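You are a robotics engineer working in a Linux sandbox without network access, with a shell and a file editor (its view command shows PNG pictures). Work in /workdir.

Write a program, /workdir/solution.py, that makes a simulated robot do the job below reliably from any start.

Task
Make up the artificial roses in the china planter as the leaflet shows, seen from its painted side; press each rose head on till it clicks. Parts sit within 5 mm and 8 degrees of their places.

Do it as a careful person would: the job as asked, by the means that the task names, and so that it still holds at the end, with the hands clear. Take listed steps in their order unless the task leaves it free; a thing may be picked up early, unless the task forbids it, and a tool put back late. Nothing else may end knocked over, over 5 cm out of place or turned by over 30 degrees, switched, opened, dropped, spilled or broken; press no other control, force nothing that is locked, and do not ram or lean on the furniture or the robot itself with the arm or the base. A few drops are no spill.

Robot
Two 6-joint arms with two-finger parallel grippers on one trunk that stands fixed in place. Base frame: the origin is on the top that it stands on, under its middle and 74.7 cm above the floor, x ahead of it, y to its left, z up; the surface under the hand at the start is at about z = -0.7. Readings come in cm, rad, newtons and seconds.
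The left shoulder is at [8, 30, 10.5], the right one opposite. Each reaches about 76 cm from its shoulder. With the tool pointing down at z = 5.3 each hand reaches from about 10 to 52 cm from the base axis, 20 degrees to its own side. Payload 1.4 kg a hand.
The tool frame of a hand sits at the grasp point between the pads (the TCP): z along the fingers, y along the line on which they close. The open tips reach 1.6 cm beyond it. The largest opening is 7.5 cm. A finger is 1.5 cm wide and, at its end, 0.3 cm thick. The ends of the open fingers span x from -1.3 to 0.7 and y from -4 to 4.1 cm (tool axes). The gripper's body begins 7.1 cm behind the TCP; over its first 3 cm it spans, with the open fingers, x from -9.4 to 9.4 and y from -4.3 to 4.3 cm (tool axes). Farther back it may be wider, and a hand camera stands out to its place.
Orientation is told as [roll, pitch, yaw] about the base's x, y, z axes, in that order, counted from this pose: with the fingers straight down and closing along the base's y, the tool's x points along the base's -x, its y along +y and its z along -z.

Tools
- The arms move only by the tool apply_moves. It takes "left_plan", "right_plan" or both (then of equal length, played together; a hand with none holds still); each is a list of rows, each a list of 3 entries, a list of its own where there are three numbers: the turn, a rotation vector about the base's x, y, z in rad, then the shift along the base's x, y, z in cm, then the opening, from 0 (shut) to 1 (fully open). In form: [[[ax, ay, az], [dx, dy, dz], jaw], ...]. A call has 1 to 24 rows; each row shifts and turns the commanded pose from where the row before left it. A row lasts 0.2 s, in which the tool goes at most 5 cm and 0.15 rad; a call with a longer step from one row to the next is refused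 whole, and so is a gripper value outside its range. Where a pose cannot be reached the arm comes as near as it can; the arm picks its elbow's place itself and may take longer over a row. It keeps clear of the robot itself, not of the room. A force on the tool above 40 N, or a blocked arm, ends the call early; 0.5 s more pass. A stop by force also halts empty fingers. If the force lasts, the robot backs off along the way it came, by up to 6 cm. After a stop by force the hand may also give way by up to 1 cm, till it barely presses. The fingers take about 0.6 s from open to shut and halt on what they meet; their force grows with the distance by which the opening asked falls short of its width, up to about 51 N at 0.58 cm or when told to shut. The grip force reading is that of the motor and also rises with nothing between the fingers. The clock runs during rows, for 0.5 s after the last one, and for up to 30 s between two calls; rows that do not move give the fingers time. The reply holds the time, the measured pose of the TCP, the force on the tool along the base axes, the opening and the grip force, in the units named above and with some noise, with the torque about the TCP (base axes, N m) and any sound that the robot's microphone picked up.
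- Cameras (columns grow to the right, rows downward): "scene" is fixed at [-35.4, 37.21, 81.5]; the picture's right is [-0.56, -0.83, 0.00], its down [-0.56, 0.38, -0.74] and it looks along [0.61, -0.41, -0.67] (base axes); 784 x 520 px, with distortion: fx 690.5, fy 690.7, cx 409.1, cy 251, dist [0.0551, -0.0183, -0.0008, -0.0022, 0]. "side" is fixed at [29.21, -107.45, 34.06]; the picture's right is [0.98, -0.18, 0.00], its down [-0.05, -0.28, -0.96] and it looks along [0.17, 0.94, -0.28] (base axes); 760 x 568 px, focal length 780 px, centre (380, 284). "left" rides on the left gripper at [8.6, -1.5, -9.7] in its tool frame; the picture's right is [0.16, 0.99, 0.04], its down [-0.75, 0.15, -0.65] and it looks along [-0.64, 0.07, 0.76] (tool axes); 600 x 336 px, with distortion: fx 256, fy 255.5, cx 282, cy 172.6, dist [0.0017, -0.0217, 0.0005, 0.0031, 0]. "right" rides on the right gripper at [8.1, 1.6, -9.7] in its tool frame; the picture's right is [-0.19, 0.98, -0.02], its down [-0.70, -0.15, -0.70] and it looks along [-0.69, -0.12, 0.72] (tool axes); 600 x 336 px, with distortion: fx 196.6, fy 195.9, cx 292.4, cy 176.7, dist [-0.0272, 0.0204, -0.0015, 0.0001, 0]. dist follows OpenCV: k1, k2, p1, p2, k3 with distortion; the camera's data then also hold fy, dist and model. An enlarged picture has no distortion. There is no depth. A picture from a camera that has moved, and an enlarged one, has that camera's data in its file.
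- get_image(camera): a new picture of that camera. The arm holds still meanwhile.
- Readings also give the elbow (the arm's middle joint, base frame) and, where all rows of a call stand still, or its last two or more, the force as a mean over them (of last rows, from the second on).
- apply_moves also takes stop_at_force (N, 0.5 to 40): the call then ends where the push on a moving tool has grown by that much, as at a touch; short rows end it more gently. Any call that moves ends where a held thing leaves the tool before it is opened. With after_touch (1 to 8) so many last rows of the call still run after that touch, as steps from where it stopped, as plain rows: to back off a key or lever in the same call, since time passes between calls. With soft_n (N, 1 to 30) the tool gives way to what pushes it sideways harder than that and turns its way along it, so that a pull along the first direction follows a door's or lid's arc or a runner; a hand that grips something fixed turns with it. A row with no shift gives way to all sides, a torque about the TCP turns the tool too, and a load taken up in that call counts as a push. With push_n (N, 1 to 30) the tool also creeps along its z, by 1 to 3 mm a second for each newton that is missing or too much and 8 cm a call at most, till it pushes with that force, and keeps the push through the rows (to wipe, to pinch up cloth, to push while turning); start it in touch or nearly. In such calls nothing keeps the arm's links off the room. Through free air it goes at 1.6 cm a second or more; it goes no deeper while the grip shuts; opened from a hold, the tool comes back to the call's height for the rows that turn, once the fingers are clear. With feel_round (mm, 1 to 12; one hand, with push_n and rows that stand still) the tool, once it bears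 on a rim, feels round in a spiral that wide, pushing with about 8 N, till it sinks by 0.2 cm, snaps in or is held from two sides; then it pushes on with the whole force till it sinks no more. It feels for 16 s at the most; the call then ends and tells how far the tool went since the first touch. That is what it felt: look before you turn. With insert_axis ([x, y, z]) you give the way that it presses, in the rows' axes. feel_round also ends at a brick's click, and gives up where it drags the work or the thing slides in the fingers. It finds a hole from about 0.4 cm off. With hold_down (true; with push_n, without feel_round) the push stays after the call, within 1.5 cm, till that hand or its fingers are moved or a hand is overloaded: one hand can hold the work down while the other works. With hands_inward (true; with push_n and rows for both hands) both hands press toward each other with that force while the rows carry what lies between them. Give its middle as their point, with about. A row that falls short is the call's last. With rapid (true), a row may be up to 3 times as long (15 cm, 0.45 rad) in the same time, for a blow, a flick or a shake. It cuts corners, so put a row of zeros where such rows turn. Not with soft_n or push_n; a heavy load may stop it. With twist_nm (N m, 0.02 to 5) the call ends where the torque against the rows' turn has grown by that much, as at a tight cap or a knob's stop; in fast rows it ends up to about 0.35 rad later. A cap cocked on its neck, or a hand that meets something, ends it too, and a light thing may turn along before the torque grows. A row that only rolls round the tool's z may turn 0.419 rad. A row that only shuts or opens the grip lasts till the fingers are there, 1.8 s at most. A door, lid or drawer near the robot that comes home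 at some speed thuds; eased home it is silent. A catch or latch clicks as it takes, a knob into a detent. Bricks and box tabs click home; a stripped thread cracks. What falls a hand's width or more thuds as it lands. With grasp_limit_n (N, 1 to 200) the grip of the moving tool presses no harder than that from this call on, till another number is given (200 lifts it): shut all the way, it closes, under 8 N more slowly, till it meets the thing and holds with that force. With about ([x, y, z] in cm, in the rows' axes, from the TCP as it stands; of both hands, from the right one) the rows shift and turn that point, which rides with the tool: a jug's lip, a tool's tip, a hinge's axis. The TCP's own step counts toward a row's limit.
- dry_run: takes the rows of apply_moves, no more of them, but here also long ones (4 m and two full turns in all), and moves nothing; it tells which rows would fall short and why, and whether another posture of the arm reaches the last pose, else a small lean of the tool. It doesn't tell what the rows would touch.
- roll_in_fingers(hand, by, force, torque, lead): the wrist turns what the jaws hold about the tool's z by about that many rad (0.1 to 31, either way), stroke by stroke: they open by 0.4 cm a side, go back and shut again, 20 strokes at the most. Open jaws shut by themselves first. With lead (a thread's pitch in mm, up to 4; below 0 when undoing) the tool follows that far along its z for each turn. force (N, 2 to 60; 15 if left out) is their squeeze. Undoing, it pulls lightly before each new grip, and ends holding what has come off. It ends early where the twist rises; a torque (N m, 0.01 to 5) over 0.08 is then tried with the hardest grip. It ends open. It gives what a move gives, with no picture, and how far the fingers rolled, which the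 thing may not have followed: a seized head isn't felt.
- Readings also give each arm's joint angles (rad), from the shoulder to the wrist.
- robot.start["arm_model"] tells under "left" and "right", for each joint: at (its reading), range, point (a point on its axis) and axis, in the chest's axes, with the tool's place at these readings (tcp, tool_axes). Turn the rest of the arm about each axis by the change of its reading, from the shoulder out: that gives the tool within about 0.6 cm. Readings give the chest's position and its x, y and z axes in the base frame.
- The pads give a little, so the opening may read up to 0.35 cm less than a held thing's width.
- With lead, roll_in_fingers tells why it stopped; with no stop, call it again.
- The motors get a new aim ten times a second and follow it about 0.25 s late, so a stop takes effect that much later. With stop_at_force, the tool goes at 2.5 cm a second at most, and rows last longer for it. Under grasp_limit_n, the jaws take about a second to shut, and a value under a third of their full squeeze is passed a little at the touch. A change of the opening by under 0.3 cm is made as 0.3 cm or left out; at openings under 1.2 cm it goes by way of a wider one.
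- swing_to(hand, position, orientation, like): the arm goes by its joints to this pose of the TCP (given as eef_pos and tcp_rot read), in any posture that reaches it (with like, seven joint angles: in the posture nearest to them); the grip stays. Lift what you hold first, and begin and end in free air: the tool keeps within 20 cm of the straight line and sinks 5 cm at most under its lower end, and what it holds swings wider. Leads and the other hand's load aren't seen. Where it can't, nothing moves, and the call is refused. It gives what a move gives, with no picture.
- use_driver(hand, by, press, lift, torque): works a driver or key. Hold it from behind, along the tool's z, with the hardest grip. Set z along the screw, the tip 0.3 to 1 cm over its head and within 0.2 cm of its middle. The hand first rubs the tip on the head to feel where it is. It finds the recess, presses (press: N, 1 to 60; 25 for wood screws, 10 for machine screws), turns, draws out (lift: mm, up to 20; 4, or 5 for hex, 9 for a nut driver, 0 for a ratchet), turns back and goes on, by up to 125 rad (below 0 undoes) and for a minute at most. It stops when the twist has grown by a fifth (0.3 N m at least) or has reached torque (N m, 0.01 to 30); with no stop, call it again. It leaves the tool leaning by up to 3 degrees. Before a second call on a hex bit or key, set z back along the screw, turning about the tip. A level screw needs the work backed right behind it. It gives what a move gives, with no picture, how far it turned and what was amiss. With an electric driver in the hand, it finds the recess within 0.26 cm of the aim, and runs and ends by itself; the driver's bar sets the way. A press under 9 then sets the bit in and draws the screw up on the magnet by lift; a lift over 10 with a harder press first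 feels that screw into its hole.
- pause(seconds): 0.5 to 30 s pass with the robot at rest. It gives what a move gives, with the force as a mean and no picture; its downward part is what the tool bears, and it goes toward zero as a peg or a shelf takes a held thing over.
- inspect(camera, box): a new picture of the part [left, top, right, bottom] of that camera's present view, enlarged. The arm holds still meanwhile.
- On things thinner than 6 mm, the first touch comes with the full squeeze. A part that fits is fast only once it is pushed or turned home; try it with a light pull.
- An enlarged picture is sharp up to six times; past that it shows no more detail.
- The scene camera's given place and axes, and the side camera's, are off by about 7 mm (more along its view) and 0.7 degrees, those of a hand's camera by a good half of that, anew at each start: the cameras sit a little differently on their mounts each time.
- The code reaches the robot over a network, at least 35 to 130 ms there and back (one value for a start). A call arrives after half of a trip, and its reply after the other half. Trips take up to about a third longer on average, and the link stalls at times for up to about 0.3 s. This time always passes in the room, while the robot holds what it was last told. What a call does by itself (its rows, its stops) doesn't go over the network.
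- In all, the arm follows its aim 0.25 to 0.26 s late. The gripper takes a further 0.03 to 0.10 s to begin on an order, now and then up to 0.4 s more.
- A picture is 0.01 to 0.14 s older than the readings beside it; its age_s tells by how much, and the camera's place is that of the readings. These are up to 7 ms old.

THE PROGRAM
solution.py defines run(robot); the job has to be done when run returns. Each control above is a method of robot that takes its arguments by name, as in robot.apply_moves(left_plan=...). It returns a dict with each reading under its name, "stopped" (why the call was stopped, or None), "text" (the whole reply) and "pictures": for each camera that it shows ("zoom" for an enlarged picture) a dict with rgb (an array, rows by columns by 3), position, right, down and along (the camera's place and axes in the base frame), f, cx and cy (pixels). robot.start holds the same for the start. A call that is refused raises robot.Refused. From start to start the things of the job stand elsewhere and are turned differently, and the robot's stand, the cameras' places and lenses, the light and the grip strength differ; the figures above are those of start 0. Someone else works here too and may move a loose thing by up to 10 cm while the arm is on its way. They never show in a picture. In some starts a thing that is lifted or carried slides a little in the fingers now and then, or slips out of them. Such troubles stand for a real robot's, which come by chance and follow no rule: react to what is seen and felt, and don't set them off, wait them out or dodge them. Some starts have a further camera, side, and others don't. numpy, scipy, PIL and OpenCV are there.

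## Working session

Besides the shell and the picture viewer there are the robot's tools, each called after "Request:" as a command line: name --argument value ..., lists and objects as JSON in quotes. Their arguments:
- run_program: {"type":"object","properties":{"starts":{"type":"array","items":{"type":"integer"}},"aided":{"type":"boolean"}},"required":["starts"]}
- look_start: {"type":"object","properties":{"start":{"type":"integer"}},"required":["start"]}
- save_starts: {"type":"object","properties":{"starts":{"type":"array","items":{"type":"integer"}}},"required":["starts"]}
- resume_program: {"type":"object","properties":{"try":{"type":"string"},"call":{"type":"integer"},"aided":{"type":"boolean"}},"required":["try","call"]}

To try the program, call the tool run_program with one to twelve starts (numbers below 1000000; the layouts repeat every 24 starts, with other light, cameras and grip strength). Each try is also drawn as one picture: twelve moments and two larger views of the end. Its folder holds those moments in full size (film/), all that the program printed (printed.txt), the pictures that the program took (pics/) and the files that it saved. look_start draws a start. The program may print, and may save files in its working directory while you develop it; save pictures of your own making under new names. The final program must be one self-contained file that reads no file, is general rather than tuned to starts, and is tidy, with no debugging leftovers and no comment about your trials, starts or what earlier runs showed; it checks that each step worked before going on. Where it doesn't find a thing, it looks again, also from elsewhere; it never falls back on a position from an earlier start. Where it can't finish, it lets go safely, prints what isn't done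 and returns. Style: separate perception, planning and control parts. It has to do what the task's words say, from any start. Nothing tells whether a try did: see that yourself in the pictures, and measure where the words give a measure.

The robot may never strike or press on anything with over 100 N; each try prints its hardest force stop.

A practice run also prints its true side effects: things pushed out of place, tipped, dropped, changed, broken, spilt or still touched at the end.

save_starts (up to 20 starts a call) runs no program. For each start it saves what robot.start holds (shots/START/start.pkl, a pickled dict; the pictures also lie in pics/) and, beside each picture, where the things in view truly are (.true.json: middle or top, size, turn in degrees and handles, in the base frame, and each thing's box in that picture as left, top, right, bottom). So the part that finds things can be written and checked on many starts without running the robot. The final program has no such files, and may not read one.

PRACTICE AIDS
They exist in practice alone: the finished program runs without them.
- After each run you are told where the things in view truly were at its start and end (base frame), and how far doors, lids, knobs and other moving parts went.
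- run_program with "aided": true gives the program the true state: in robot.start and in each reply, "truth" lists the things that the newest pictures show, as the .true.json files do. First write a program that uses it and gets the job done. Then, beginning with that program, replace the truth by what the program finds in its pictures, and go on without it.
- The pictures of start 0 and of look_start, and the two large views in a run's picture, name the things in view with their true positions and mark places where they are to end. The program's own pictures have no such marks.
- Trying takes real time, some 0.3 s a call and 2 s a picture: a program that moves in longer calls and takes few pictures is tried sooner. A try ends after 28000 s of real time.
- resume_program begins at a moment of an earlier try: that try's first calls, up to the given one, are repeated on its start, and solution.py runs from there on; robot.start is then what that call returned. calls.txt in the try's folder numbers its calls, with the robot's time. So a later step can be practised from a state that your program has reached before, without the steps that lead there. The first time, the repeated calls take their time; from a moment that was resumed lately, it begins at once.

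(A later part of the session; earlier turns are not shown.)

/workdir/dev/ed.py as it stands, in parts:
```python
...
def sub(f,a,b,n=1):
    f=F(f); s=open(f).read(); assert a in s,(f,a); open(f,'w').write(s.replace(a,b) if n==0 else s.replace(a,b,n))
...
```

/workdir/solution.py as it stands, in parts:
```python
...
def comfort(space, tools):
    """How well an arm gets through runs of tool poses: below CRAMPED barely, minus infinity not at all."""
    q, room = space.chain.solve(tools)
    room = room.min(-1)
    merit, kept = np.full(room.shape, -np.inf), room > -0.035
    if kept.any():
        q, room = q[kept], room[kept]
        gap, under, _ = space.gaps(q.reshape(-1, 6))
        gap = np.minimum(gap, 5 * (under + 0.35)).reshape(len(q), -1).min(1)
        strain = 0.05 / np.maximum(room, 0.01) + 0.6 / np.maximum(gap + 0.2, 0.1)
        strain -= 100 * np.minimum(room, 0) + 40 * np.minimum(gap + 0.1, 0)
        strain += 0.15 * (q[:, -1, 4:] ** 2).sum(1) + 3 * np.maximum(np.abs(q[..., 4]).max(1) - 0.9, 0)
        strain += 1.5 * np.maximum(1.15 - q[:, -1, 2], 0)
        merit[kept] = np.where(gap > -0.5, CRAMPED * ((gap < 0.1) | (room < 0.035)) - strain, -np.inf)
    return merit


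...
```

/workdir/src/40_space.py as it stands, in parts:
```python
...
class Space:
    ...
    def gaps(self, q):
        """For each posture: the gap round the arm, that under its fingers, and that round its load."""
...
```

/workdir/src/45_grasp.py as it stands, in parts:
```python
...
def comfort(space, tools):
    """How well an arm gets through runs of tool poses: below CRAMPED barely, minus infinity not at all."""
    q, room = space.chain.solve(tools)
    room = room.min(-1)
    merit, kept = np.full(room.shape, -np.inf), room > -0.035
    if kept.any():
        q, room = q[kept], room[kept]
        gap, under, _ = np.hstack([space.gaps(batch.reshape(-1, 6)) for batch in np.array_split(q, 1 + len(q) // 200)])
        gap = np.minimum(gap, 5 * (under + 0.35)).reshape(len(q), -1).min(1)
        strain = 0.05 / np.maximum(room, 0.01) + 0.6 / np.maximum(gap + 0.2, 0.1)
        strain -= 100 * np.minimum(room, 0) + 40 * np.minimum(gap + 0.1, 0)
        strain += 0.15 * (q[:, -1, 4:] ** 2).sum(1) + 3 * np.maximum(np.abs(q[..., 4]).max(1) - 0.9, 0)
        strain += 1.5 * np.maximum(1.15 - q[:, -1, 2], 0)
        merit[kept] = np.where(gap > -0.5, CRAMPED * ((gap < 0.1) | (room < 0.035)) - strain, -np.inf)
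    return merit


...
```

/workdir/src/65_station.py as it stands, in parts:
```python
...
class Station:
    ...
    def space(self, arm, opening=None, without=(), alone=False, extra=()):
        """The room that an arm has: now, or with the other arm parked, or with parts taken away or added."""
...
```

```bash
cd /workdir && cat src/00_head.py src/10_geom.py; cat dev/hook.py; cat dev/ed.py
```

```text
"""Makes up the rose planter kit: block, stems, leaves and rose heads, in the leaflet's order.

Both arms are calibrated on the leaflet, which also gives the order of the colours. The hand
cameras then survey the table. Each part is fitted by one hand while the other one watches.
"""
import contextlib
import functools
import math

import cv2
import numpy as np
from scipy import ndimage
from scipy.optimize import least_squares, linear_sum_assignment
from scipy.sparse.csgraph import dijkstra
from scipy.spatial import ConvexHull
from scipy.spatial.distance import cdist
from scipy.spatial.transform import Rotation

RANDOM = np.random.default_rng(1)


class Trouble(Exception):
    """A step did not go as planned; the caller looks again and tries anew."""


class Dropped(Trouble):
    """A part has slipped out of the fingers."""


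# =============================================================================================
# Geometry and kinematics (cm, rad; a pose is a 4 x 4 matrix in the base frame)
# =============================================================================================

ALONG, ACROSS, UP = np.eye(3)
TOOL_DOWN = np.diag([-1.0, 1.0, -1.0])
SIDE = {"left": 1.0, "right": -1.0}
SHOULDER_OUT, UPPER_ARM, FOREARM, FOREARM_BEND = 2.0, 26.40, 25.224, 0.2412
WRIST_LINK, HAND_LENGTH, HAND_CRANK = 7.40, 16.65, 4.40
JOINT_LOW = np.array([-2.58, -1.535, 0.45, -1.535, -1.535, -2.059])
JOINT_HIGH = np.array([2.58, 2.059, 3.054, 1.535, 1.535, 2.059])
FULL_OPENING = 7.5


def unit(v):
    v = np.asarray(v, float)
    return v / np.maximum(np.linalg.norm(v, axis=-1, keepdims=True), 1e-12)


def length(v):
    return np.sqrt(np.einsum("...i,...i", v, v))


def wrap(angle, period=2 * math.pi):
    return (angle + period / 2) % period - period / 2


def heading(angle):
    return np.stack([np.cos(angle), np.sin(angle), np.zeros(np.shape(angle))], -1)


def bearing(v):
    return np.arctan2(v[..., 1], v[..., 0])


def angle_between(a, b):
    return np.arccos(np.clip((unit(a) * unit(b)).sum(-1), -1, 1))


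def grid(*axes):
    """Every combination of the given values, one to a row."""
    return np.stack(np.meshgrid(*axes, indexing="ij"), -1).reshape(-1, len(axes))


def rot_axis(axis, angle):
    i, j = (axis + 1) % 3, (axis + 2) % 3
    R = np.zeros(np.shape(angle) + (3, 3))
    R[..., axis, axis] = 1
    R[..., i, i] = R[..., j, j] = np.cos(angle)
    R[..., j, i] = np.sin(angle)
    R[..., i, j] = -R[..., j, i]
    return R


def rot_x(angle):
    return rot_axis(0, angle)


def rot_y(angle):
    return rot_axis(1, angle)


def rot_z(angle):
    return rot_axis(2, angle)


def rot_exp(vector):
    return Rotation.from_rotvec(np.array(vector, float)).as_matrix()


def rot_log(matrix):
    return Rotation.from_matrix(matrix).as_rotvec()


def rot_between(a, b):
    """The smallest rotation that turns direction a into direction b."""
    return rot_exp(unit(np.cross(a, b) + [1e-9, 0, 0]) * angle_between(a, b)[..., None])


def pose(rotation=np.eye(3), position=(0, 0, 0)):
    T = np.zeros(np.broadcast_shapes(np.shape(rotation)[:-2], np.shape(position)[:-1]) + (4, 4))
    T[..., :3, :3], T[..., :3, 3], T[..., 3, 3] = rotation, position, 1
    return T


def small_pose(six):
    return pose(rot_exp(six[..., :3]), six[..., 3:6])


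def inverse(T):
    R = np.swapaxes(T[..., :3, :3], -1, -2)
    return pose(R, -(R @ T[..., :3, 3:])[..., 0])


def apply(T, points):
    points = np.asarray(points, float)
    if points.ndim == 1:
        return T[..., :3, :3] @ points + T[..., :3, 3]
    return points @ np.swapaxes(T[..., :3, :3], -1, -2) + T[..., None, :3, 3]


def shifted(T, shift):
    return pose(T[..., :3, :3], T[..., :3, 3] + shift)


def turned(T, rotation, about):
    """The pose after a rotation about a point, both given in the base frame."""
    return pose(rotation, about - rotation @ about) @ T


def tool_rotation(azimuth, tilt):
    """Fingers leaning by tilt from straight down toward azimuth, closing on a level line."""
    return rot_z(azimuth) @ rot_y(-tilt) @ TOOL_DOWN


def wrist_centre(T):
    return apply(T, (-HAND_CRANK, 0, -HAND_LENGTH))


class Chain:
    """An arm's links. Offsets are what its joint angles have more than the motors' readings."""

    def __init__(self, base, offsets=0.0):
        self.base, self.foot, self.offsets = base, base[:3, 3], offsets
        self.low, self.high = JOINT_LOW + offsets, JOINT_HIGH + offsets

    def links(self, q):
        """Poses after each of the six joints, and last that of the tool."""
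        q = np.moveaxis(np.asarray(q, float), -1, 0)
        steps = (pose(rot_y(q[1]), (SHOULDER_OUT, 0, 0)), pose(rot_y(q[2] - FOREARM_BEND), (0, 0, UPPER_ARM)),
                 pose(rot_y(q[3] + FOREARM_BEND), (0, 0, FOREARM)), pose(rot_x(q[4]), (0, 0, WRIST_LINK)),
                 pose(rot_z(q[5])), pose(position=(HAND_CRANK, 0, HAND_LENGTH)))
        links = [self.base @ pose(rot_z(q[0]))]
        for step in steps:
            links.append(links[-1] @ step)
        return links

    def forward(self, q):
        return self.links(q)[-1]

    def solve(self, T):
        """Joint angles for tool poses, and the angle that is left to the nearest limit (below 0: out of reach)."""
        T = inverse(self.base) @ T
        wrist = wrist_centre(T)
        q1 = bearing(wrist)
        M = rot_z(-q1) @ T[..., :3, :3]
        pitch = np.arctan2(M[..., 0, 2], M[..., 2, 2]) % (2 * math.pi)
        out = length(wrist[..., :2]) - SHOULDER_OUT - WRIST_LINK * np.sin(pitch)
        up = wrist[..., 2] - WRIST_LINK * np.cos(pitch)
        c = np.clip((out * out + up * up - UPPER_ARM ** 2 - FOREARM ** 2) / (2 * UPPER_ARM * FOREARM), -1, 1)
        bend = np.arccos(c)
        q2 = np.arctan2(out, up) - np.arctan2(FOREARM * np.sin(bend), UPPER_ARM + FOREARM * c)
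        q3 = bend + FOREARM_BEND
        q = np.stack([q1, q2, q3, pitch - q2 - q3, -np.arcsin(np.clip(M[..., 1, 2], -1, 1)),
                      np.arctan2(M[..., 1, 0], M[..., 1, 1])], -1)
        room = np.minimum(q - self.low, self.high - q).min(-1)
        return q, np.minimum(room, (length(wrist[..., :2]) - 6) / 30)

    def is_usual(self, q, room):
        """Whether postures are those that the arm takes by itself for their poses, with room to its limits."""
        solved, left = self.solve(self.forward(q))
        return (np.abs(solved - q).max(-1) < 1e-3) & (left > room)


MOTORS = {hand: Chain(pose(position=(6.0, 30.0 * side, 10.5))) for hand, side in SIDE.items()}
JOINT_AXIS = (2, 1, 1, 1, 0, 2)
LINK_MASSES = ((1, (0, 0, 13), 1.3), (2, (-1, 0, 13), 1.0), (3, (0, 0, 4), 0.45),
               (4, (0, 0, 3), 0.4), (5, (1, 0, 9), 0.6))          # link, centre, kg
JOINT_FLEX = np.array([0, 0.75, 1.0, 4.2, 8.5, 0]) / 1000         # rad per N m
JOINT_SAG = np.array([0, 1.0, 0, 0.7, 1.0, 2.0]) / 1000           # play taken up by weight
JOINT_PLAY = np.array([1.9, 0.4, 0.01, 0.3, 0.8, 0.6]) / 1000     # play taken up by motion


def jacobian(links, point):
    """Rows: the point's shift, then the turn, for each joint's unit step."""
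    axes = np.array([links[j][:3, JOINT_AXIS[j]] for j in range(6)])
    arms = point - np.array([links[j][:3, 3] for j in range(6)])
    return np.vstack([np.cross(axes, arms).T, axes.T])


def sag(q):
    """How far the links hang off the motors' angles under their own weight."""
    links = MOTORS["left"].links(q)
    torque = np.zeros(6)
    for link, centre, mass in LINK_MASSES:
        torque[:link + 1] -= 0.0981 * mass * jacobian(links, apply(links[link], centre))[2, :link + 1]
    return JOINT_FLEX * torque + JOINT_SAG * np.tanh(torque / 0.03)


import weakref, resource, pickle, time, io, traceback
np.set_printoptions(precision=2, suppress=True, linewidth=220)
_T0 = time.time(); TRUTH = []; _PICS = {}
def note(*a):
    print(f"[{time.time()-_T0:.0f}|{time.process_time():.0f}|{Spy.calls}]", *[round(float(v), 2) if isinstance(v, (float, np.floating)) else v for v in a], file=open("notes.txt", "a"))
DRIFT = {}
def note_drift(seen, drifts, pivot):
    for row in seen:
        for p, d in zip(row, drifts):
            if p: DRIFT[p.view.camera.tobytes()] = d
class Spy:
    calls = 0
    def __init__(s, r): s.r = r; s.start = r.start; s.Refused = r.Refused; s.eat("start", {}, r.start)
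    def eat(s, name, k, reply):
        with open("calls.pkl", "ab") as f: pickle.dump((Spy.calls, name, k, {a: b for a, b in reply.items() if a not in ("pictures", "text")}), f)
        reply.pop("truth", None)
        for p in (reply.get("pictures") or {}).values():
            if name == "inspect": p["rgb"] = np.ascontiguousarray(p["rgb"]); _PICS[id(p["rgb"])] = Spy.calls, weakref.finalize(p["rgb"], _PICS.pop, id(p["rgb"]), None)
        if reply.get("stopped") or reply.get("heard"): note("  !!", name, reply.get("stopped"), reply.get("heard"))
    def __getattr__(s, name):
        def call(**k):
            Spy.calls += 1; reply = getattr(s.r, name)(**k); s.eat(name, k, reply); return reply
        return call
class _P(pickle.Pickler):
    def persistent_id(s, o):
        if isinstance(o, Spy): return ("robot", 0)
        if isinstance(o, type) and globals().get(o.__name__) is o: return ("class", o.__name__)
        if isinstance(o, Shape): return ("shape", next(n for n, x in SHAPES.items() if x is o))
        if isinstance(o, np.ndarray) and o.ndim == 3 and o.dtype == np.uint8: return ("pic", (_PICS[id(o)][0] if id(o) in _PICS else -1, o.shape))
@functools.cache
def _files(folder):
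    import glob
    files = sorted(glob.glob(folder + "/pics/*_zoom.png"), key=lambda f: int(f.split("/")[-1].split("_")[0]))
    calls = [r[0] for r in _records(folder + "/calls.pkl") if r[1] == "inspect"]
    return dict(zip(calls[::-1], files[::-1]))
def _load(data, folder, robot=None):
    class U(pickle.Unpickler):
        def persistent_load(s, p):
            if p[0] == "pic":
                im = cv2.imread(_files(folder)[p[1][0]]) if p[1][0] >= 0 else None
                return np.zeros(p[1][1], np.uint8) if im is None else np.ascontiguousarray(im[..., ::-1])
            return robot if p[0] == "robot" else globals()[p[1]] if p[0] == "class" else SHAPES[p[1]]
    import zlib
    return U(io.BytesIO(zlib.decompress(data))).load()
def _records(path):
    with open(path, "rb") as f:
        while True:
            try: yield pickle.load(f)
            except (EOFError, pickle.UnpicklingError): return
def _snap(cls, name):
    plain = getattr(cls, name)
    def wrapped(*a, **k):
        import zlib
        b = io.BytesIO(); _P(b).dump(a)
        with open("snaps.pkl", "ab") as f: pickle.dump((Spy.calls, name, zlib.compress(b.getvalue(), 1)), f)
        return plain(*a, **k)
    setattr(cls, name, wrapped)
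def true_part(t):
    n = t["name"].replace("china ", "").replace("stem block", "block").replace("flower ", "").replace(" pair", "").replace(" head", "")
    if n not in SHAPES: return None
    sh = SHAPES[n]; ext = np.ptp(sh.corners, axis=0)
    sc = t["size"][2] / (2 * sh.bulk[0]) if "stem" in n else max(t["size"][:2]) / {"planter": 26.5, "block": 25.1, "leaf": 11.1}.get(n, 4.7)
    R = rot_z(np.radians(t["yaw"] + 90 * (n == "leaf")))
    p = Part(n, pose(R, np.array(t["centre"]) - UP * t["size"][2] / 2), sc); p.t = t; return p
RESUME = None
KIT = ("planter", "block", *STEM_ROW, "leaf", *[c + " rose" for c in ROSE_COLOURS])
_run = run
def run(robot):
    for c, n in ((Inspector, "fit"), (Inspector, "fit_joint"), (Job, "take_step"), (Job, "fetch"), (Survey, "find_kit"), (Survey, "find"), (Fitter, "carry"), (Job, "finish")): _snap(c, n)
    robot = Spy(robot)
    try:
        if RESUME:
            folder = "/workdir/runs/" + RESUME[0]
            job = _load([r for r in _records(folder + "/snaps.pkl") if r[0] == RESUME[1] and r[1] in ("take_step", "finish", "fetch")][0][2], folder, robot)[0]
            job.steps = job.steps[:RESUME[2]]
            try: job.assemble(); job.review()
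            except Trouble as t: print("gave up", t)
            job.finish()
        else: _run(robot)
    except Exception:
        note(traceback.format_exc()); print(traceback.format_exc()[-700:])
    note("END", resource.getrusage(resource.RUSAGE_SELF).ru_maxrss // 1024, "MB")
import glob
def F(k): return glob.glob(f'/workdir/src/{k}*.py')[0] if k[0].isdigit() else k
def sub(f,a,b,n=1):
    f=F(f); s=open(f).read(); assert a in s,(f,a); open(f,'w').write(s.replace(a,b) if n==0 else s.replace(a,b,n))
def between(f,a,b,new):
    f=F(f); s=open(f).read(); i=s.index(a); j=s.index(b,i+1) if b else len(s); open(f,'w').write(s[:i]+new+s[j:])
```

```bash
cd /workdir && python3 - <<'E'
exec(open('dev/ed.py').read())
sub('45',"        gap, under, _ = space.gaps(q.reshape(-1, 6))\n","        gap, under, _ = np.hstack([space.gaps(batch.reshape(-1, 6)) for batch in np.array_split(q, 1 + len(q) // 200)])\n")
E
cat src/75_skills.py
```

```text
class Fitter:
    """The hand work: takes parts, sets them down, and puts them into their places."""

    GAP = 0.45          # height over its base at which a part is lined up

    def __init__(self, station, inspector):
        self.station, self.inspector = station, inspector

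    def take(self, part, grasp, look=True):
        """Closes a hand on a part, as a rule after a last look at it."""
        if not np.isfinite(grasp.merit):
            raise Trouble(f"no hand can get at the {part.name}")
        station, arm, handling = self.station, grasp.arm, HANDLING[part.kind]
        note("take", part.name, grasp.merit, arm.hand, "tilt", np.arccos(-grasp.tool[2, 2]), grasp.tool[:3, 3], part.foot, None if grasp.spot is None else grasp.spot[:3, 3])
        if not station.other(arm).held:
            station.park(station.other(arm))
        station.move(arm, arm.chain.solve(backed(part.pose @ grasp.tool, handling.hover))[0])
        arm.set_opening(opening_for(part))
        if look:
            self.inspector.confirm(arm, part)
        tool = part.pose @ grasp.tool
        for share in (0.7, 0.3):
            arm.glide(backed(tool, share * handling.hover))
            arm.settle(backed(tool, share * handling.hover)[:3, 3], across=0.2, height=0.4, tries=2)
        arm.settle(tool[:3, 3], across=0.1)
        miss = arm.pose[:3, 3] - tool[:3, 3]
        if length(miss) > 0.5:
            raise Trouble(f"the hand did not get to the {part.name}")
        arm.set_opening(0.0, handling.force, 5)
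        note("  grip", miss, arm.width, arm.force)
        if not arm.grips(part):
            raise Trouble(f"the fingers missed the {part.name}")
        closing = arm.pose[:3, 1]
        part.pose = shifted(tool @ inverse(grasp.tool), closing * (closing @ (arm.pose - tool)[:3, 3]))
        arm.hold(part)

    def lift(self, arm, height):
        """Raises a held part as far as the arm reaches. It is wiggled if it jams, and let go if that does not help."""
        part = arm.held
        for target in shifted(arm.pose, np.linspace(0, height, 2 + int(abs(height) / 2.5))[1:, None] * UP):
            if height > 0 and arm.chain.solve(target)[1] > -0.04:
                arm.glide(target)
                for radius in (1.2, 1.8):
                    if (target - arm.pose)[2, 3] > 1.3:
                        note("  wiggle", (arm.pose - target)[:3, 3], arm.force)
                        arm.wiggle(radius)
                if (target - arm.pose)[2, 3] > 1.3:
                    arm.reset_aim()
                    self.let_go(arm, part)
                    raise Trouble(f"the {part.name} did not come up")

    def let_go(self, arm, part):
        """Opens the fingers and draws them back."""
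        arm.release()
        arm.set_opening(max(min(opening_for(part, RELEASE), arm.width + 2.4), arm.jaw * FULL_OPENING), rows=4)
        start = arm.pose
        for share in (0.4, 0.8):
            target = backed(start, share * HANDLING[part.kind].hover)
            if arm.chain.solve(target)[1] > -0.03:
                arm.glide(target)

    def carry(self, arm, routes, base=None):
        """Takes the held part to the start of the easiest of some routes. Gives that route's number."""
        station, part, tools = self.station, arm.held, routes @ inverse(arm.grip)
        space = station.space(arm, opening_for(part, RELEASE), [base], alone=True)
        q = arm.chain.solve(tools)[0]
        merit = place_comfort(space, part, routes, inverse(arm.grip)) - travel(q[:, 0], arm.joints) / 300
        best = int(merit.argmax())
        note("  carry", merit[best], q[best, -1])
        if not np.isfinite(merit[best]):
            raise Trouble(f"the {part.name} cannot be placed as it is held")
        station.park(station.other(arm))
        station.move(arm, q[best, 0])
        arm.reserved = [q[best, -1], arm.chain.solve(backed(tools[best, -1], HANDLING[part.kind].hover))[0]]
        return best

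    def set_down(self, arm, spot):
        """Leaves the held part on the table, in that pose or one that looks the same."""
        part = arm.held
        spots = (spot @ HANDLING[part.kind].spins)[:, None]
        spot = spots[self.carry(arm, shifted(spots, np.outer([4.0, 0.0], UP))), 0]
        arm.glide(shifted(spot, 1.5 * UP) @ inverse(arm.grip))
        for height in (0.9, 0.45, 0.1, -0.15):
            arm.settle(spot[:3, 3] + height * UP, arm.grip[:3, 3], 0.3, 0.1, 2)
            if part.foot[2] > spot[2, 3] + height + 0.25:
                break
        self.let_go(arm, part)

    def hand_over(self, grasp):
        """Holds a part out, and takes it with the other hand."""
        giver, part = grasp.arm, grasp.arm.held
        self.station.move(giver, giver.chain.solve(grasp.spot @ grasp.tool)[0])
        if self.inspector.examine(part):
            giver.hold(part)
        self.take(part, grasp.taker)
        self.let_go(giver, part)

    def lower_block(self, arm, step):
        choice = self.carry(arm, step.routes(), step.base)
        self.inspector.watch(arm, step)
        block, route = step.part, step.routes()[choice]
        corners = block.scale * block.shape.corners
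        corner = apply(arm.grip, corners[apply(route[1], corners)[:, 2].argmin()])
        dip, *rest = route[1:] @ inverse(arm.grip)
        arm.glide(shifted(dip, 1.8 * UP))
        for height in (1.4, 0.0):
            arm.settle(apply(dip, corner) + height * UP, corner, 0.15, 0.2, 4)
        note("  dip", apply(arm.pose, corner) - apply(dip, corner), arm.force)
        if (apply(arm.pose, corner) - apply(dip, corner))[2] > 0.45:
            raise Trouble("the block's corner met the planter's rim")
        for tool in rest:
            arm.glide(tool)
            arm.settle(apply(tool, corner), corner, 0.5, 0.3, 1)
            note("  block", (arm.pose - tool)[:3, 3], arm.force)
        for _ in range(5):
            if arm.force[2] > 6 or step.sunk > step.depth - 0.5:
                break
            arm.slide(-0.6 * UP, 0.3)
            note("  down", step.depth - step.sunk, arm.force)
        if step.sunk < step.depth - 1.6:
            raise Trouble("the block stuck in the planter")

    def line_up(self, arm, step):
        """Holds the part just over its base, in line with it."""
        for _ in range(4):
            goal = step.lined_up(-self.GAP)
            askew = length(rot_log((inverse(goal) @ step.part.pose)[:3, :3]))
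            if askew > 0.3:
                raise Trouble(f"the {step.part.name} has turned in the fingers")
            if askew > 0.05 or length(goal[:3, 3] - step.part.foot) > 1:
                arm.glide(shifted(goal, 0.6 * UP) @ inverse(arm.grip))
            arm.settle(goal[:3, 3], arm.grip[:3, 3], 0.07)
            if not self.inspector.measure(arm, step):
                raise Trouble(f"the {step.part.name} was lost from sight")
            if step.offset < 0.15 and step.sunk < -0.1:
                return
        if step.offset > 0.6:
            raise Trouble(f"the {step.part.name} could not be brought over the {step.base.name}")

    def enter(self, arm, step):
        """Tries the part's foot lightly on its base till it goes in, lining it up anew each time."""
        for _ in range(7):
            self.line_up(arm, step)
            foot, axis = arm.grip[:3, 3], step.base.axis
            arm.settle(step.mouth + 0.27 * axis, foot, 0.04, 0.12, 4)
            for depth in (0.3, 0.6):
                note("  enter", (step.part.foot - step.mouth + step.sunk * axis)[:2], step.sunk)
                arm.nudge(step.mouth - depth * axis - step.part.foot, foot)
                if step.sunk < depth - 0.24:
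                    break
            else:
                return
            note("  MISS", step.sunk, step.offset, arm.force)
            arm.nudge((step.sunk + self.GAP) * axis, foot)
        raise Trouble(f"the {step.part.name} did not find the {step.base.name}")

    def sink(self, arm, step):
        """Lowers a stem or a leaf along its base's axis, in steps that each have to be reached."""
        for depth in np.linspace(step.sunk, step.depth - 0.12, 2 + int(abs(step.depth - step.sunk)))[1:]:
            inside = min(depth / 2, step.part.shape.bulk[0])
            arm.settle(step.mouth - (depth - inside) * step.base.axis, apply(arm.grip, UP * inside), 0.12, 0.2, 3)
            note("  sink", depth, step.sunk, step.offset, arm.force)
            if step.sunk < depth - 0.3:
                break
        if step.sunk < 2.0:
            raise Trouble(f"the {step.part.name} stuck on the {step.base.name}")
        if self.inspector.measure(arm, step) and step.offset > 0.6:
            raise Trouble(f"the {step.part.name} went past the {step.base.name}")

    def straighten(self, arm, step):
        """Stands a stem plumb in its hole, by the part that is on it.

        A rose that has clicked tilts with it, and is taken a little past plumb to bring the stem's foot back too.
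        """
        stem, plumb, pivot, sunk = step.base, self.station.plumb, step.pivot, step.sunk
        stem.pose = turned(stem.pose, rot_between(stem.axis, plumb), pivot if self.station.leans(stem) else stem.top)
        target = step.mouth - sunk * plumb
        if step.clicked:
            back = target - step.part.foot
            target = target + 0.35 * back / max(1.0, length(back) / 0.5)
            arm.set_opening(0.0, LIGHT_GRIP, 2)
            arm.glide(turned(arm.pose, rot_between(unit(step.part.foot - pivot), unit(target - pivot)), pivot))
            note("  back", back)
        arm.settle(target, arm.grip[:3, 3], 0.08, 0.15, 3)
        note("  straight", step.part.foot - target, step.sunk, arm.force)

    def press(self, arm, step):
        """Presses a rose on, a little harder each time, till it clicks."""
        push, link = arm.presser(arm.grip[:3, 3]), self.station.link
        for force in np.arange(4.0, HARDEST_PRESS + 1, 3.5):
            if "snap" in link.sounds or "click" in link.sounds or step.sunk > step.depth + 0.8:
                break
            push(force, grasp_limit_n=float(np.clip(1.5 * force, HANDLING["rose"].force, 45)))
            note("  press", force, step.sunk, step.offset, arm.force, link.sounds)
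        step.clicked = "snap" in link.sounds or "click" in link.sounds
        for share in (0.4, 0.0):
            push(share * force)
        if not step.clicked:
            raise Trouble(f"the {step.part.name} did not click")

    def set_right(self, step, angle):
        """Turns a stem with its leaf by an angle and stands it plumb, by the rose that is fast on it."""
        step.part.pose = step.seat
        grasp = GraspPlanner(self.station, step).turning(angle)
        self.take(step.part, grasp, look=False)
        arm, start, pivot = grasp.arm, grasp.arm.pose, step.part.foot
        for share in np.linspace(0, 1, 1 + math.ceil((abs(angle) - 0.05) / 0.25))[1:]:
            arm.glide(turned(start, rot_z(share * angle), pivot))
        self.straighten(arm, step)
        self.let_go(arm, step.part)

    def place(self, arm, step):
        """Puts the held part into its place, and lets go of it."""
        kind, self.station.link.sounds = step.part.kind, ""
        if kind == "block":
            self.lower_block(arm, step)
        elif step.engaged:
            arm.glide(step.lined_up(step.sunk - 0.1) @ inverse(arm.grip))
        else:
            self.carry(arm, step.routes(), step.base)
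            self.inspector.watch(arm, step)
            self.enter(arm, step)
        if kind == "rose":
            self.straighten(arm, step)
            self.press(arm, step)
        elif kind != "block":
            self.sink(arm, step)
        if step.base.kind == "stem":
            self.straighten(arm, step)
        self.let_go(arm, step.part)


class Job:
    """Takes the leaflet's steps in their order, checks each, and puts right what went wrong."""

    ATTEMPTS, REVIEWS = 12, 6
    TRIES_PER_GRASP = {"block": 1, "stem": 4, "leaf": 2, "rose": 2}

    def __init__(self, robot):
        self.station, self.steps = Station(robot), []
        self.inspector = self.fitter = self.busy_with = None

    @property
    def holder(self):
        return next((arm for arm in self.station.arms if arm.held), None)

    def step_of(self, part):
        return next(step for step in self.steps if step.part is part)

    def prepare(self):
        station = self.station
        station.rise()
        leaflet = LeafletReader(station)
        leaflet.calibrate(7)
        self.inspector = Inspector(station, leaflet)
        self.fitter = Fitter(station, self.inspector)
        leaflet.calibrate(4)
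        self.inspector.take_stock()
        self.steps = plan_steps(station.parts, leaflet.colours())

    def assemble(self):
        for step in self.steps:
            if not step.done:
                self.take_step(step)

    def review(self):
        """Looks at the leafy stems once more, since pressing a rose on may turn or tilt them, and sets them right."""
        for rounds_left in range(self.REVIEWS, -1, -1):
            askew = [step for step in self.steps if step.part.kind == "leaf" and self.inspector.is_askew(step)]
            if not askew:
                return
            if not rounds_left:
                raise Trouble(f"a {askew[0].base.name} stays a little askew")
            for leaf in askew:
                rose = next(step for step in self.steps if step.base is leaf.base and step.clicked)
                try:
                    self.fitter.set_right(rose, -leaf.twist)
                except Trouble as raised:
                    note("TROUBLE", raised)
                    self.clear_hands(rose.part)

    def take_step(self, step):
        """Tries a step till its part is seen to sit in its place."""
        trouble, failures, self.busy_with = None, 0, step.part
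        for _ in range(self.ATTEMPTS):
            try:
                if trouble:
                    self.recover(step, failures)
                trouble = None
                if self.holder or not step.seated:
                    self.attempt(step)
                if step.seated:
                    step.done = True
                    return
            except Trouble as raised:
                note("TROUBLE", raised)
                trouble, failures = raised, failures + 1
            finally:
                for arm in self.station.arms:
                    arm.reserved = []
        raise trouble or Trouble(f"the {step.part.name} would not stay in its place")

    def attempt(self, step):
        """Puts the step's part in its place, or at least where it is better to be had."""
        arm = self.holder or self.fetch(step)
        if arm:
            self.fitter.place(arm, step)
            self.inspector.check(step)

    def fetch(self, step):
        """Takes the step's part and gives the arm that holds it, or None if a part had to be moved first."""
        station, part = self.station, step.part
        later = self.steps[self.steps.index(step):]
        for k, other in enumerate(later):
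            if k and other.part.kind in ("leaf", "rose") and part.kind != "block":
                planner = GraspPlanner(station, other, [each.preview() for each in later[:k]])
                grasp = planner.detour() if planner.shut_in() else Grasp()
                if grasp.merit > CRAMPED:
                    return self.relay(other.part, grasp)
        grasp = GraspPlanner(station, step).choose()
        for twin in [other.part for other in later[1:] if other.part.name == part.name and not step.engaged]:
            part.pose, twin.pose = twin.pose, part.pose
            other = GraspPlanner(station, step).direct()
            if other.merit > grasp.merit:
                grasp = other
            else:
                part.pose, twin.pose = twin.pose, part.pose
        if grasp.spot is not None:
            return self.relay(part, grasp)
        self.busy_with = part
        self.fitter.take(part, grasp)
        if part.kind == "block":
            station.bare_spots += list(part.at(grid(HOLES[1:4], [0], [0])))
        if part.kind == "block" or not step.engaged:
            self.fitter.lift(grasp.arm, HANDLING[part.kind].lift + step.sunk * step.engaged)
        return grasp.arm

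    def relay(self, part, grasp):
        """Moves a part to a better spot on the table, or into the other hand. Gives the arm that can go on with it."""
        self.busy_with = part
        self.fitter.take(part, grasp)
        self.fitter.lift(grasp.arm, HANDLING[part.kind].lift)
        if grasp.taker is None:
            self.fitter.set_down(grasp.arm, grasp.spot)
        else:
            self.fitter.hand_over(grasp)
            if grasp.taker.merit > -4:
                return grasp.taker.arm
            self.put_away(grasp.taker.arm)
        self.inspector.locate(part)
        return None

    def clear_hands(self, part):
        """Draws back a hand that is empty in a tight spot, or that holds a rose which has clicked."""
        for arm in self.station.arms:
            arm.reset_aim()
            wedged = not arm.held and self.station.space(arm).clearance(arm.joints)[0] < 0.5
            if wedged or (arm.held and self.step_of(part).clicked):
                self.fitter.let_go(arm, part)

    def recover(self, step, failures):
        """Gets the hands clear after trouble, and looks where things are."""
        self.clear_hands(self.busy_with)
        station, arm, part = self.station, self.holder, self.busy_with
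        if arm:
            self.fitter.lift(arm, 3.5 + (step.sunk if step.offset < 3 else station.floor + 1.5 - part.foot[2]))
            if failures % self.TRIES_PER_GRASP[part.kind] == 0 or part is not step.part or part.axis[2] < 0.5:
                self.put_away(arm)
        if step.base.kind == "stem":
            step.base.pose = self.step_of(step.base).seat
        if not self.holder:
            self.inspector.retrace(self.step_of(part))
        if failures % 2 == 0 or part.kind == "block":
            self.inspector.track(step.planter, [each.part for each in self.steps if each.done])

    def put_away(self, arm):
        """Sets the held part down on a free spot."""
        planner = GraspPlanner(self.station, self.step_of(arm.held))
        self.fitter.set_down(arm, planner.parking(arm, inverse(arm.grip)))

    def finish(self):
        """Puts down what is held, takes the hands clear, and tells what is left undone."""
        for arm in sorted(self.station.arms, key=lambda arm: not arm.held) * 2:
            try:
                if arm.held:
                    self.put_away(arm)
                self.station.park(arm)
            except Trouble as trouble:
                print(f"While clearing away: {trouble}")
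        for step in self.steps:
            if not step.done:
                print(f"Not done: the {step.part.name} is not in its place")


def run(robot):
    job = Job(robot)
    try:
        job.prepare()
        job.assemble()
        job.review()
    except Trouble as trouble:
        print(f"The roses are not made up: {trouble}")
    job.finish()
```

```bash
cd /workdir && cat src/60_arm.py src/65_station.py
```

```text
# =============================================================================================
# Control
# =============================================================================================

FRICTION_BAND = np.array([5.0, 11.0, 12.0, 12.5, 10.0, 5.5]) / 1000   # a joint trails its aim by this
JOINT_STIFFNESS = np.array([80.0, 80.0, 80.0, 10.0, 10.0, 10.0])      # N m per rad
AIM_TRIES = grid(*[np.linspace(-1, 1, 9)] * 3)
AIM_SCATTER = grid(*[(-0.05, 0.05)] * 3)


class Link:
    """Makes the calls to the robot, and hands the readings in each reply to both arms."""

    def __init__(self, robot):
        self.robot, self.arms, self.sounds = robot, [], ""

    def call(self, name, **arguments):
        try:
            reply = getattr(self.robot, name)(**arguments)
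        except self.robot.Refused as refusal:
            raise Trouble(f"{name} was refused: {refusal}") from refusal
        for arm in self.arms:
            if arm.hand + "_eef_pos" in reply:
                arm.take_reading(reply)
        self.sounds += str(reply.get("heard") or "")
        return reply


class Arm:
    """Moves one arm in calibrated coordinates, allowing for its friction, play and sag."""

    def __init__(self, link, hand):
        self.link, self.hand, self.motors = link, hand, MOTORS[hand]
        self.band, self.play = np.array([-FRICTION_BAND, FRICTION_BAND]), np.zeros(6)
        self.jaw, self.read, self.held, self.grip = 1.0, None, None, None
        self.reserved = []          # postures that the other arm has to leave free
        self.take_reading(link.robot.start)
        self.aim = self.motors.forward(self.read)
        self.lens = link.robot.start["pictures"][hand]
        axes = rot_exp(rot_log(np.c_[self.lens["right"], self.lens["down"], self.lens["along"]]))
        self.given_mount = inverse(self.aim) @ pose(axes, self.lens["position"])
        self.adopt(Calibration(hand, self.given_mount))

    def adopt(self, calibration):
        self.chain, self.mount = calibration.chain, calibration.mount
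        self.bias, self.backlash = calibration.bias, calibration.backlash

    def take_reading(self, reply):
        position, orientation, a = (reply[f"{self.hand}_{name}"] for name in ("eef_pos", "tcp_rot", "joint angles"))
        self.posture, side = {"position": position, "orientation": orientation, "like": a}, SIDE[self.hand]
        q = self.motors.solve(pose(Rotation.from_euler("xyz", orientation).as_matrix() @ TOOL_DOWN, position))[0]
        coarse = np.array([-side * a[0], a[1], a[3], a[4], -side * (a[5] - math.pi / 2), -side * a[6]])
        q = q if np.abs(q - coarse).max() < 0.05 else coarse
        if self.read is not None:
            self.play = np.clip(self.play + (q - self.read) / np.maximum(self.backlash, 1e-5), -1, 1)
        self.read = q
        self.width = float(reply[self.hand + "_gripper_width"])
        self.force = np.array(reply[self.hand + "_wrist_force"], float)
        if self.held:
            self.bring_along(self.held)

    def hold(self, part):
        """From now on the part, as it is placed, rides with the hand."""
        self.held, self.grip = part, inverse(self.pose) @ part.pose
        self.bring_along(part)

    def bring_along(self, part):
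        """Moves a held part with the hand. Leaves and roses give in the grip."""
        part.pose = self.pose @ self.grip
        if part.kind in ("leaf", "rose"):
            full = 2 * part.scale * (PETALS[1][0] if self.width > 2.2 else HUB_RADIUS)
            squash = np.clip(1 - (self.width + 0.08) / full, 0, 0.35)
            part.form = np.eye(3) - squash * np.outer(self.grip[1, :3], self.grip[1, :3])

    def release(self):
        if self.held:
            self.held.form = np.eye(3)
        self.held = None

    def grips(self, part):
        """Whether the fingers stand about as far apart as the part is thick."""
        handling = HANDLING[part.kind]
        return handling.least < self.width / part.scale < handling.most

    @property
    def joints(self):
        return self.read + self.bias(self.read) + sag(self.read) - self.backlash * self.play

    @property
    def pose(self):
        return self.chain.forward(self.joints)

    @property
    def parked(self):
        return np.array([1.0 * SIDE[self.hand], -0.55, 1.45, 1.35, 0, 0])

    def balls(self, q=None):
        return np.column_stack(arm_balls(self.chain.links(self.joints if q is None else q), self.width, self.mount))

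    def motor_angles(self, q):
        return q - self.bias(q) - sag(q)

    def lead(self):
        """How far each joint's aim lies ahead of its reading."""
        return self.motors.solve(self.aim)[0] - self.read

    def send(self, aims, **options):
        """Plays a list of aims for the tool, one row each."""
        for first in range(0, len(aims), 24):
            rows, aim = [], self.aim
            for T in aims[first:first + 24]:
                turn = np.round(rot_log(T[:3, :3] @ aim[:3, :3].T), 3)
                shift = np.round(T[:3, 3] - aim[:3, 3], 2)
                aim = pose(rot_exp(turn) @ aim[:3, :3], aim[:3, 3] + shift)
                rows.append([turn.tolist(), shift.tolist(), self.jaw])
            reply = self.link.call("apply_moves", **{self.hand + "_plan": rows}, **options)
            self.aim, stopped = aim, reply["stopped"] or ""
            if stopped or any("out of reach" in key for key in reply):
                for arm in self.link.arms:
                    arm.reset_aim()
                if not stopped and length((self.aim - aim)[:3, 3]) > 1.5:
                    stopped = "out of reach"
            for arm in self.link.arms:
                arm.check_hold(stopped)
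            if stopped:
                raise Trouble(f"the {self.hand} arm stopped short: {stopped}")

    def reset_aim(self):
        """Aims the arm at where it is, since after a stop the robot's aim is not known."""
        self.aim = self.motors.forward(self.read)
        with contextlib.suppress(Trouble):
            self.link.call("swing_to", hand=self.hand, **self.posture)

    def check_hold(self, stopped):
        part = self.held
        if part and ("left the tool" in stopped or not self.grips(part)):
            self.release()
            raise Dropped(f"the {part.name} slipped out of the fingers")

    def rows_along(self, corners, speed):
        """Aims for a run through motor angles that eases in and out."""
        fine = np.vstack([np.linspace(a, b, 3 + int(np.abs(b - a).max() / 0.05))[:-1]
                          for a, b in zip(corners, corners[1:])] + [corners[-1]])
        change = np.diff(self.motors.forward(fine), axis=0)
        effort = np.max([length(change[:, :3, 3]) / 4.4, np.abs(np.diff(fine, axis=0)).max(1) / 0.2,
                         np.linalg.norm(change[:, :3, :3], axis=(1, 2)) / math.sqrt(2) / 0.135], axis=0)
        along = np.r_[0, np.cumsum(effort + 1e-6)] / speed
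        pace = np.r_[0.5, np.ones(math.ceil(along[-1]) - 1), 0.5]
        marks = np.cumsum(pace) / pace.sum() * along[-1]
        rows = np.array([np.interp(marks, along, fine[:, j]) for j in range(6)]).T
        return list(self.motors.forward(np.clip(rows, JOINT_LOW + 0.012, JOINT_HIGH - 0.012)))

    def follow(self, path, speed=1.0, smooth=False):
        """Runs through joint-space waypoints, resting at each unless they lie on a smooth line."""
        corners = [self.motors.solve(self.aim)[0]] + [self.motor_angles(q) for q in path]
        aims = []
        for run in [corners] if smooth else zip(corners, corners[1:]):
            aims += self.rows_along(run, speed)
            aims.append(aims[-1])
        self.band += 0.3 * (np.array([-FRICTION_BAND, FRICTION_BAND]) - self.band)
        self.send(aims + aims[-1:])

    def glide(self, target, speed=0.3):
        """Moves the tool to a pose on a straight line, each joint's aim leading by its friction."""
        start = self.pose
        shares = np.linspace(0, 1, 5)[:, None]
        turn = rot_log(target[:3, :3] @ start[:3, :3].T)
        line = pose(rot_exp(shares * turn) @ start[:3, :3], start[:3, 3] + shares * (target[:3, 3] - start[:3, 3]))
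        q, room = self.chain.solve(line)
        if room[1:].min() < -0.05:
            raise Trouble(f"a straight move of the {self.hand} arm is out of reach")
        steps = np.diff(q, axis=0)
        self.follow(np.vstack([q[0] + 0.1 * steps[0], q[1:]])
                    + 0.8 * FRICTION_BAND * np.tanh(np.vstack([steps[0], steps]) / 0.002), speed, smooth=True)

    def slide(self, shift, pace=1.0):
        """Shifts the aim along a straight line, pace cm a row."""
        count = max(1, math.ceil(length(shift) / pace))
        self.send([shifted(self.aim, shift * (k + 1) / count) for k in range(count)])

    def wiggle(self, radius):
        """Runs the aim once round a level circle, which frees a part that has jammed."""
        circle = heading(np.linspace(0, 2.5 * math.pi, 14)) * np.r_[0.5, np.ones(12), 0.5][:, None]
        self.send([*shifted(self.aim, radius * circle), self.aim])

    def nudge(self, shift, point=(0, 0, 0), weights=(1, 1, 0.5), pace=0.6):
        """Shifts a point of the tool, picking the aim that gets it there through the joints' friction."""
        links = self.motors.links(self.read)
        response = jacobian(links, apply(links[-1], point))[:3]
        to_joints = np.linalg.inv(jacobian(links, links[-1][:3, 3]))[:, :3]
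        lead, before, best = self.lead(), self.read, np.array(shift, float)
        for reach in (1.2, 0.35, 0.1, 0.03):
            tries = best + reach * AIM_TRIES
            leads = lead + (tries[:, None] + AIM_SCATTER) @ to_joints.T
            steps = leads - np.clip(leads, *self.band)
            slack = np.clip(steps, -self.backlash * (1 + self.play), self.backlash * (1 - self.play))
            misses = ((steps - slack) @ response.T - shift) * weights
            cost = (misses ** 2).sum(2).mean(1) + 1e-5 * (((leads - steps) / FRICTION_BAND) ** 2).sum(2).mean(1)
            best = tries[np.argmin(cost)]
        self.slide(best, pace)
        lead, step = self.lead(), self.read - before
        for row, sign in enumerate((-1, 1)):
            at_edge = (sign * step > 0.002 + 2 * self.backlash) | (sign * lead > sign * self.band[row])
            limits = np.sort([sign * 0.1 * FRICTION_BAND, sign * 2.2 * FRICTION_BAND], axis=0)
            self.band[row] = np.clip(self.band[row] + 0.5 * at_edge * (lead - self.band[row]), *limits)

    def settle(self, target, point=(0, 0, 0), across=0.05, height=0.12, tries=6):
        """Brings a point of the tool to a place, within the given errors if it can."""
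        for attempt in range(tries):
            miss = target - apply(self.pose, point)
            if length(miss[:2]) < across * (1 + 0.1 * attempt) and abs(miss[2]) < height:
                return True
            if attempt and length(self.force) > 9:
                break
            self.nudge(miss, point, (1, 1, min(1.0, 1.3 * across / height)))
        return False

    def presser(self, point):
        """Gives a function that pushes a point of the tool straight down with a force, keeping it in line."""
        start, correction = self.motors.forward(self.read), np.zeros(6)

        def push(force, **options):
            tool = shifted(start, UP * (self.motors.forward(self.read) - start)[2, 3])
            q = self.motors.solve(tool)[0]
            correction[:] = np.clip(correction + 0.6 * (q - self.read), -0.08, 0.08)
            torque = jacobian(self.motors.links(q), apply(tool, point))[2] * force / 100
            aims = self.rows_along([self.motors.solve(self.aim)[0], q + correction - torque / JOINT_STIFFNESS], 0.4)
            self.send(aims + aims[-1:], **options)
        return push

    def set_opening(self, width, force=None, rows=3):
        self.jaw = float(np.clip(width / FULL_OPENING, 0, 1))
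        self.send([self.aim] * rows, **({"grasp_limit_n": float(force)} if force else {}))

    def photograph(self, points=None, margin=0.0):
        """An undistorted picture from the hand's camera, enlarged round the points if some are given."""
        lens = View(self.lens, self.pose @ self.mount)
        low, high = np.zeros(2), lens.size
        if points is not None:
            pixels = np.clip(lens.project(points), 0, lens.size)
            span = (np.ptp(pixels, axis=0) + 2 * margin * lens.pixels_per_cm(points.mean(0))) / lens.size
            span = np.clip(span.max(), 1 / 6, 1) * lens.size
            low = np.clip((pixels.min(0) + pixels.max(0) - span) / 2, 0, lens.size - span)
            high = low + span
        return self.link.call("inspect", camera=self.hand, box=[round(v) for v in (*low, *high)])["pictures"]["zoom"]


TALLEST_THING = 20.5


class Station:
    """Both arms and what is known of the table: moves safely, and takes pictures."""

    def __init__(self, robot):
        self.link = Link(robot)
        self.arms = self.link.arms = [Arm(self.link, hand) for hand in SIDE]
        self.fixtures = {"leaflet": (pose(position=(80, 0, 0)), (30, 60, 29), 0.0)}
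        self.floor, self.parts, self.bare_spots, self.stem_axes = TALLEST_THING, [], [], []
        cells = grid(np.arange(-4.0, 80, 5), np.arange(-72.0, 74, 5), [2.0])
        self.table = cells[np.min([length((cells - arm.chain.foot)[:, :2]) for arm in self.arms], axis=0) < 72]

    def other(self, arm):
        return self.arms[self.arms[0] is arm]

    @property
    def free_arms(self):
        return [arm for arm in self.arms if not arm.held]

    @property
    def plumb(self):
        """The way that is straight up at the planter, as its bare stems were seen to stand."""
        return unit(np.median(self.stem_axes, axis=0))

    def leans(self, stem):
        """A stem has some play in its hole: at rest it either stands plumb or leans on the hole's edge."""
        return angle_between(stem.axis, self.plumb) > 0.018

    def space(self, arm, opening=None, without=(), alone=False, extra=()):
        """The room that an arm has: now, or with the other arm parked, or with parts taken away or added."""
        solids = [part.solid() for part in (*self.parts, *extra) if part not in (*without, arm.held)]
        other, load = self.other(arm), None
        if arm.held:
            balls = arm.held.balls()
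            load = np.c_[apply(arm.grip, balls[:, :3]), balls[:, 3]]
        others = [other.balls(q)[:-FINGER_COUNT] for q in other.reserved] + [other.balls(other.parked if alone else None)]
        return Space(arm, [*self.fixtures.values(), *solids], self.floor, np.vstack(others),
                     max(arm.width, arm.jaw * FULL_OPENING) if opening is None else opening, load)

    def screens(self):
        """The fingers and fixtures, as wedges that block the sight."""
        return ([wedge for arm in self.arms for wedge in finger_wedges(arm.pose, arm.width)]
                + [solid_wedge(solid) for name, solid in self.fixtures.items() if name != "wall"])

    def wedges(self, without=()):
        return [wedge for part in self.parts if part not in without for wedge in part.wedges()]

    def view(self, arm, points=None, margin=0.0):
        balls = np.vstack([STAND_BALLS] + [each.balls()[:-FINGER_COUNT] for each in self.arms])
        return View(arm.photograph(points, margin), arm.pose @ arm.mount, arm.hand, balls, self.screens())

    def move(self, arm, q):
        if travel(q, arm.joints) > 1.5:
            path = plan_path(self.space(arm), arm.joints, q)
            if path is None:
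                raise Trouble(f"no free way for the {arm.hand} arm")
            arm.follow(path, 0.7 if arm.held else 1.0)

    def visit(self, arm, postures):
        """Goes to each of the postures that it can get to."""
        for q in postures:
            try:
                self.move(arm, q)
            except Dropped:
                raise
            except Trouble as trouble:
                note("skipped", trouble)
                continue
            yield q

    def park(self, arm):
        self.move(arm, arm.parked)

    def rise(self):
        """Lifts both hands straight up over everything, leaning them no more than the reach demands."""
        for arm in self.arms:
            start, path = arm.pose, []
            axis = np.cross(unit(start[:3, 3] - arm.chain.foot), UP)
            leans = rot_exp(np.linspace(0, 1, 21)[:, None] * unit(axis)) @ start[:3, :3]
            for height in np.linspace(start[2, 3] + 1, TALLEST_THING + 5, 8):
                q, room = arm.chain.solve(pose(leans, np.r_[start[:2, 3], height]))
                path.append(q[np.argmax(np.minimum(room, 0.05))])
            arm.follow(path, 0.7, smooth=True)
            arm.jaw = 0.0

    def overview(self, cells, count):
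        """Pictures of some cells of the table from high up, in tiles."""
        arms = self.free_arms
        for arm in arms:
            self.park(arm)
            arm.jaw = 0.0
        spaces, views = [self.space(arm, 0.0) for arm in arms], []
        for space in spaces:
            space.floor = TALLEST_THING
        wedges = [solid_wedge(self.fixtures["leaflet"]), *(solid_wedge(part.solid()) for part in self.parts[:2])]
        for arm, postures in zip(arms, plan_survey(spaces, arms, cells, wedges, count)):
            for _ in self.visit(arm, postures):
                lens = View(arm.lens, arm.pose @ arm.mount, None, arm.balls())
                shown = cells[lens.shows(cells, 0, wedges)]
                tiles = (lens.project(shown) > lens.size / 2) @ [1, 2]
                views += [self.view(arm, shown[tiles == tile], 3.0) for tile in range(4) if (tiles == tile).sum() > 3]
            self.park(arm)
        return views

    def look_at(self, points, margin, elevation, beside=(), without=()):
        """Takes the free arm that is better placed for it to where it sees the points. Gives its view, or None."""
        sight = points, self.screens(), self.wedges(without), beside, elevation
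        plans = [(*plan_watch(self.space(arm, 0.0), arm, *sight), arm) for arm in self.free_arms]
        for _, q, arm in sorted(plans, key=lambda plan: -plan[0]):
            if q is not None:
                if self.space(arm).clearance(arm.joints)[0] > 1.0:
                    arm.jaw = 0.0
                for _ in self.visit(arm, [q]):
                    return self.view(arm, points, margin)
        return None


class LeafletReader:
    """Finds the leaflet, and calibrates both arms on views of it."""

    def __init__(self, station):
        self.station, self.size = station, 1.0
        self.sightings, self.postures, self.whites = [], [], {hand: [] for hand in SIDE}
        self.sheet = self.find()
        station.fixtures.update(leaflet=leaflet_solid(self.sheet, 1.0, 5.0), wall=wall_solid(self.sheet, []))
        self.model = sheet_layout(4)
        self.reference = self.face()
        self.model = flatten(blur(self.reference, 1.3), np.linalg.inv(sheet_raster(SHEET_DETAIL)), 4)

    def find(self):
        """The sheet's rough pose."""
        planes = [sheet_pose(np.array([x, y, 13.0]), facing)
                  for x, y, facing in grid(np.arange(54, 92, 3.5), [-18, 0, 18], np.arange(-0.8, 0.81, 0.16))]
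        for out, turn in ((16, 0.3), (20, 0.0), (24, 0.6)):
            found = []
            for arm in self.station.arms:
                side = SIDE[arm.hand]
                self.station.move(arm, arm.chain.solve(pose(tool_rotation(-side * turn, 0.8), (40, side * out, 28)))[0])
                view = self.station.view(arm)
                score, homography = search_sheet(view, planes, 14.0)
                if score > 0.25:
                    sheet = sheet_from_homography(view, homography)
                    view = self.station.view(arm, apply(sheet, SHEET_POINTS), 5.0)
                    found.append((*align_sheet(view, sheet_to_picture(view, sheet), sheet_layout(4)), view))
            score, homography, view = max(found, key=lambda item: item[0], default=(0, None, None))
            if score > 0.55:
                return sheet_from_homography(view, homography)
        raise Trouble("the leaflet was not found")

    def face(self):
        """A flattened grey picture of the whole sheet, taken from in front of it."""
        for border in (2.5, 1.5, 0.5, 0.0, -1.0):
            corners = apply(self.sheet, grid(*np.linspace(-border, SHEET + border, 3).T, [0]))
            view = self.station.look_at(corners, 2.0, (0.3, 0.8), [corners[1]])
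            score, homography = self.match(view) if view else (0.0, None)
            note("face", border, score)
            if score > 0.6:
                self.sheet = sheet_from_homography(view, homography)
                return flatten(view.rgb, sheet_to_picture(view, self.sheet), SHEET_DETAIL).mean(2)
        raise Trouble("the leaflet could not be seen as a whole")

    @property
    def scaled(self):
        return self.sheet @ np.diag([self.size, self.size, 1, 1])

    @property
    def floor(self):
        """The table's height, as the leaflet's stand tells it."""
        return apply(self.scaled, (SHEET[0] / 2, SHEET[1], 0))[2] - 0.7

    def match(self, view):
        _, homography = search_sheet(view, [self.scaled @ pose(position=UP * depth) for depth in (-6, -3, 0, 3, 6)], 8.0)
        return (0.0, None) if homography is None else align_sheet(view, homography, self.model)

    def sight(self, arm):
        view = self.station.view(arm, apply(self.scaled, SHEET_POINTS), 3.0)
        _, homography = self.match(view)
        pairs = None if homography is None else match_sheet(view, homography, self.reference)
        if pairs is not None:
            self.sightings.append((view, *pairs))
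            self.postures.append((arm.hand, arm.read + sag(arm.read), arm.play))
            self.whites[arm.hand].append(paper_white(flatten(view.rgb, cv2.findHomography(*pairs)[0], 4)))

    def calibrate(self, count):
        """Takes about count more views with each hand, and fits the arms to all views so far."""
        station = self.station
        for arm in station.arms:
            wanted = len(self.whites[arm.hand]) + count
            for _ in range(3):
                missing = wanted - len(self.whites[arm.hand])
                if missing >= 2:
                    for _ in station.visit(arm, plan_calibration(station.space(arm), arm, self.sheet, missing)):
                        self.sight(arm)
            station.park(arm)
        if min(map(len, self.whites.values())) < 4:
            raise Trouble("the leaflet could not be seen well enough")
        mounts = {arm.hand: arm.given_mount for arm in station.arms}
        fitted, self.sheet, self.size = calibrate(self.postures, true_sheet_poses(self.sightings), mounts, self.sheet)
        for arm in station.arms:
            arm.adopt(fitted[arm.hand])
        station.fixtures.update(leaflet=leaflet_solid(self.sheet, self.size, 0.8),
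                                wall=wall_solid(self.sheet, station.parts))

    def colours(self):
        """The roses' colours from left to right, once two close looks at the leaflet agree on them."""
        eyes, readings = [], []
        for _ in range(6):
            view = self.station.look_at(apply(self.scaled, SHEET_ROSES), 4.0, (0.3, 1.0), eyes[-1:])
            if view:
                flat = flatten(blur(view.rgb, 1.0), sheet_to_picture(view, self.scaled), SHEET_DETAIL)
                colours = read_colours(flat, np.median(self.whites[view.hand], axis=0))
                if colours and colours in readings:
                    return colours
                eyes.append(view.eye), readings.append(colours)
        raise Trouble("the colours on the leaflet could not be read")
```

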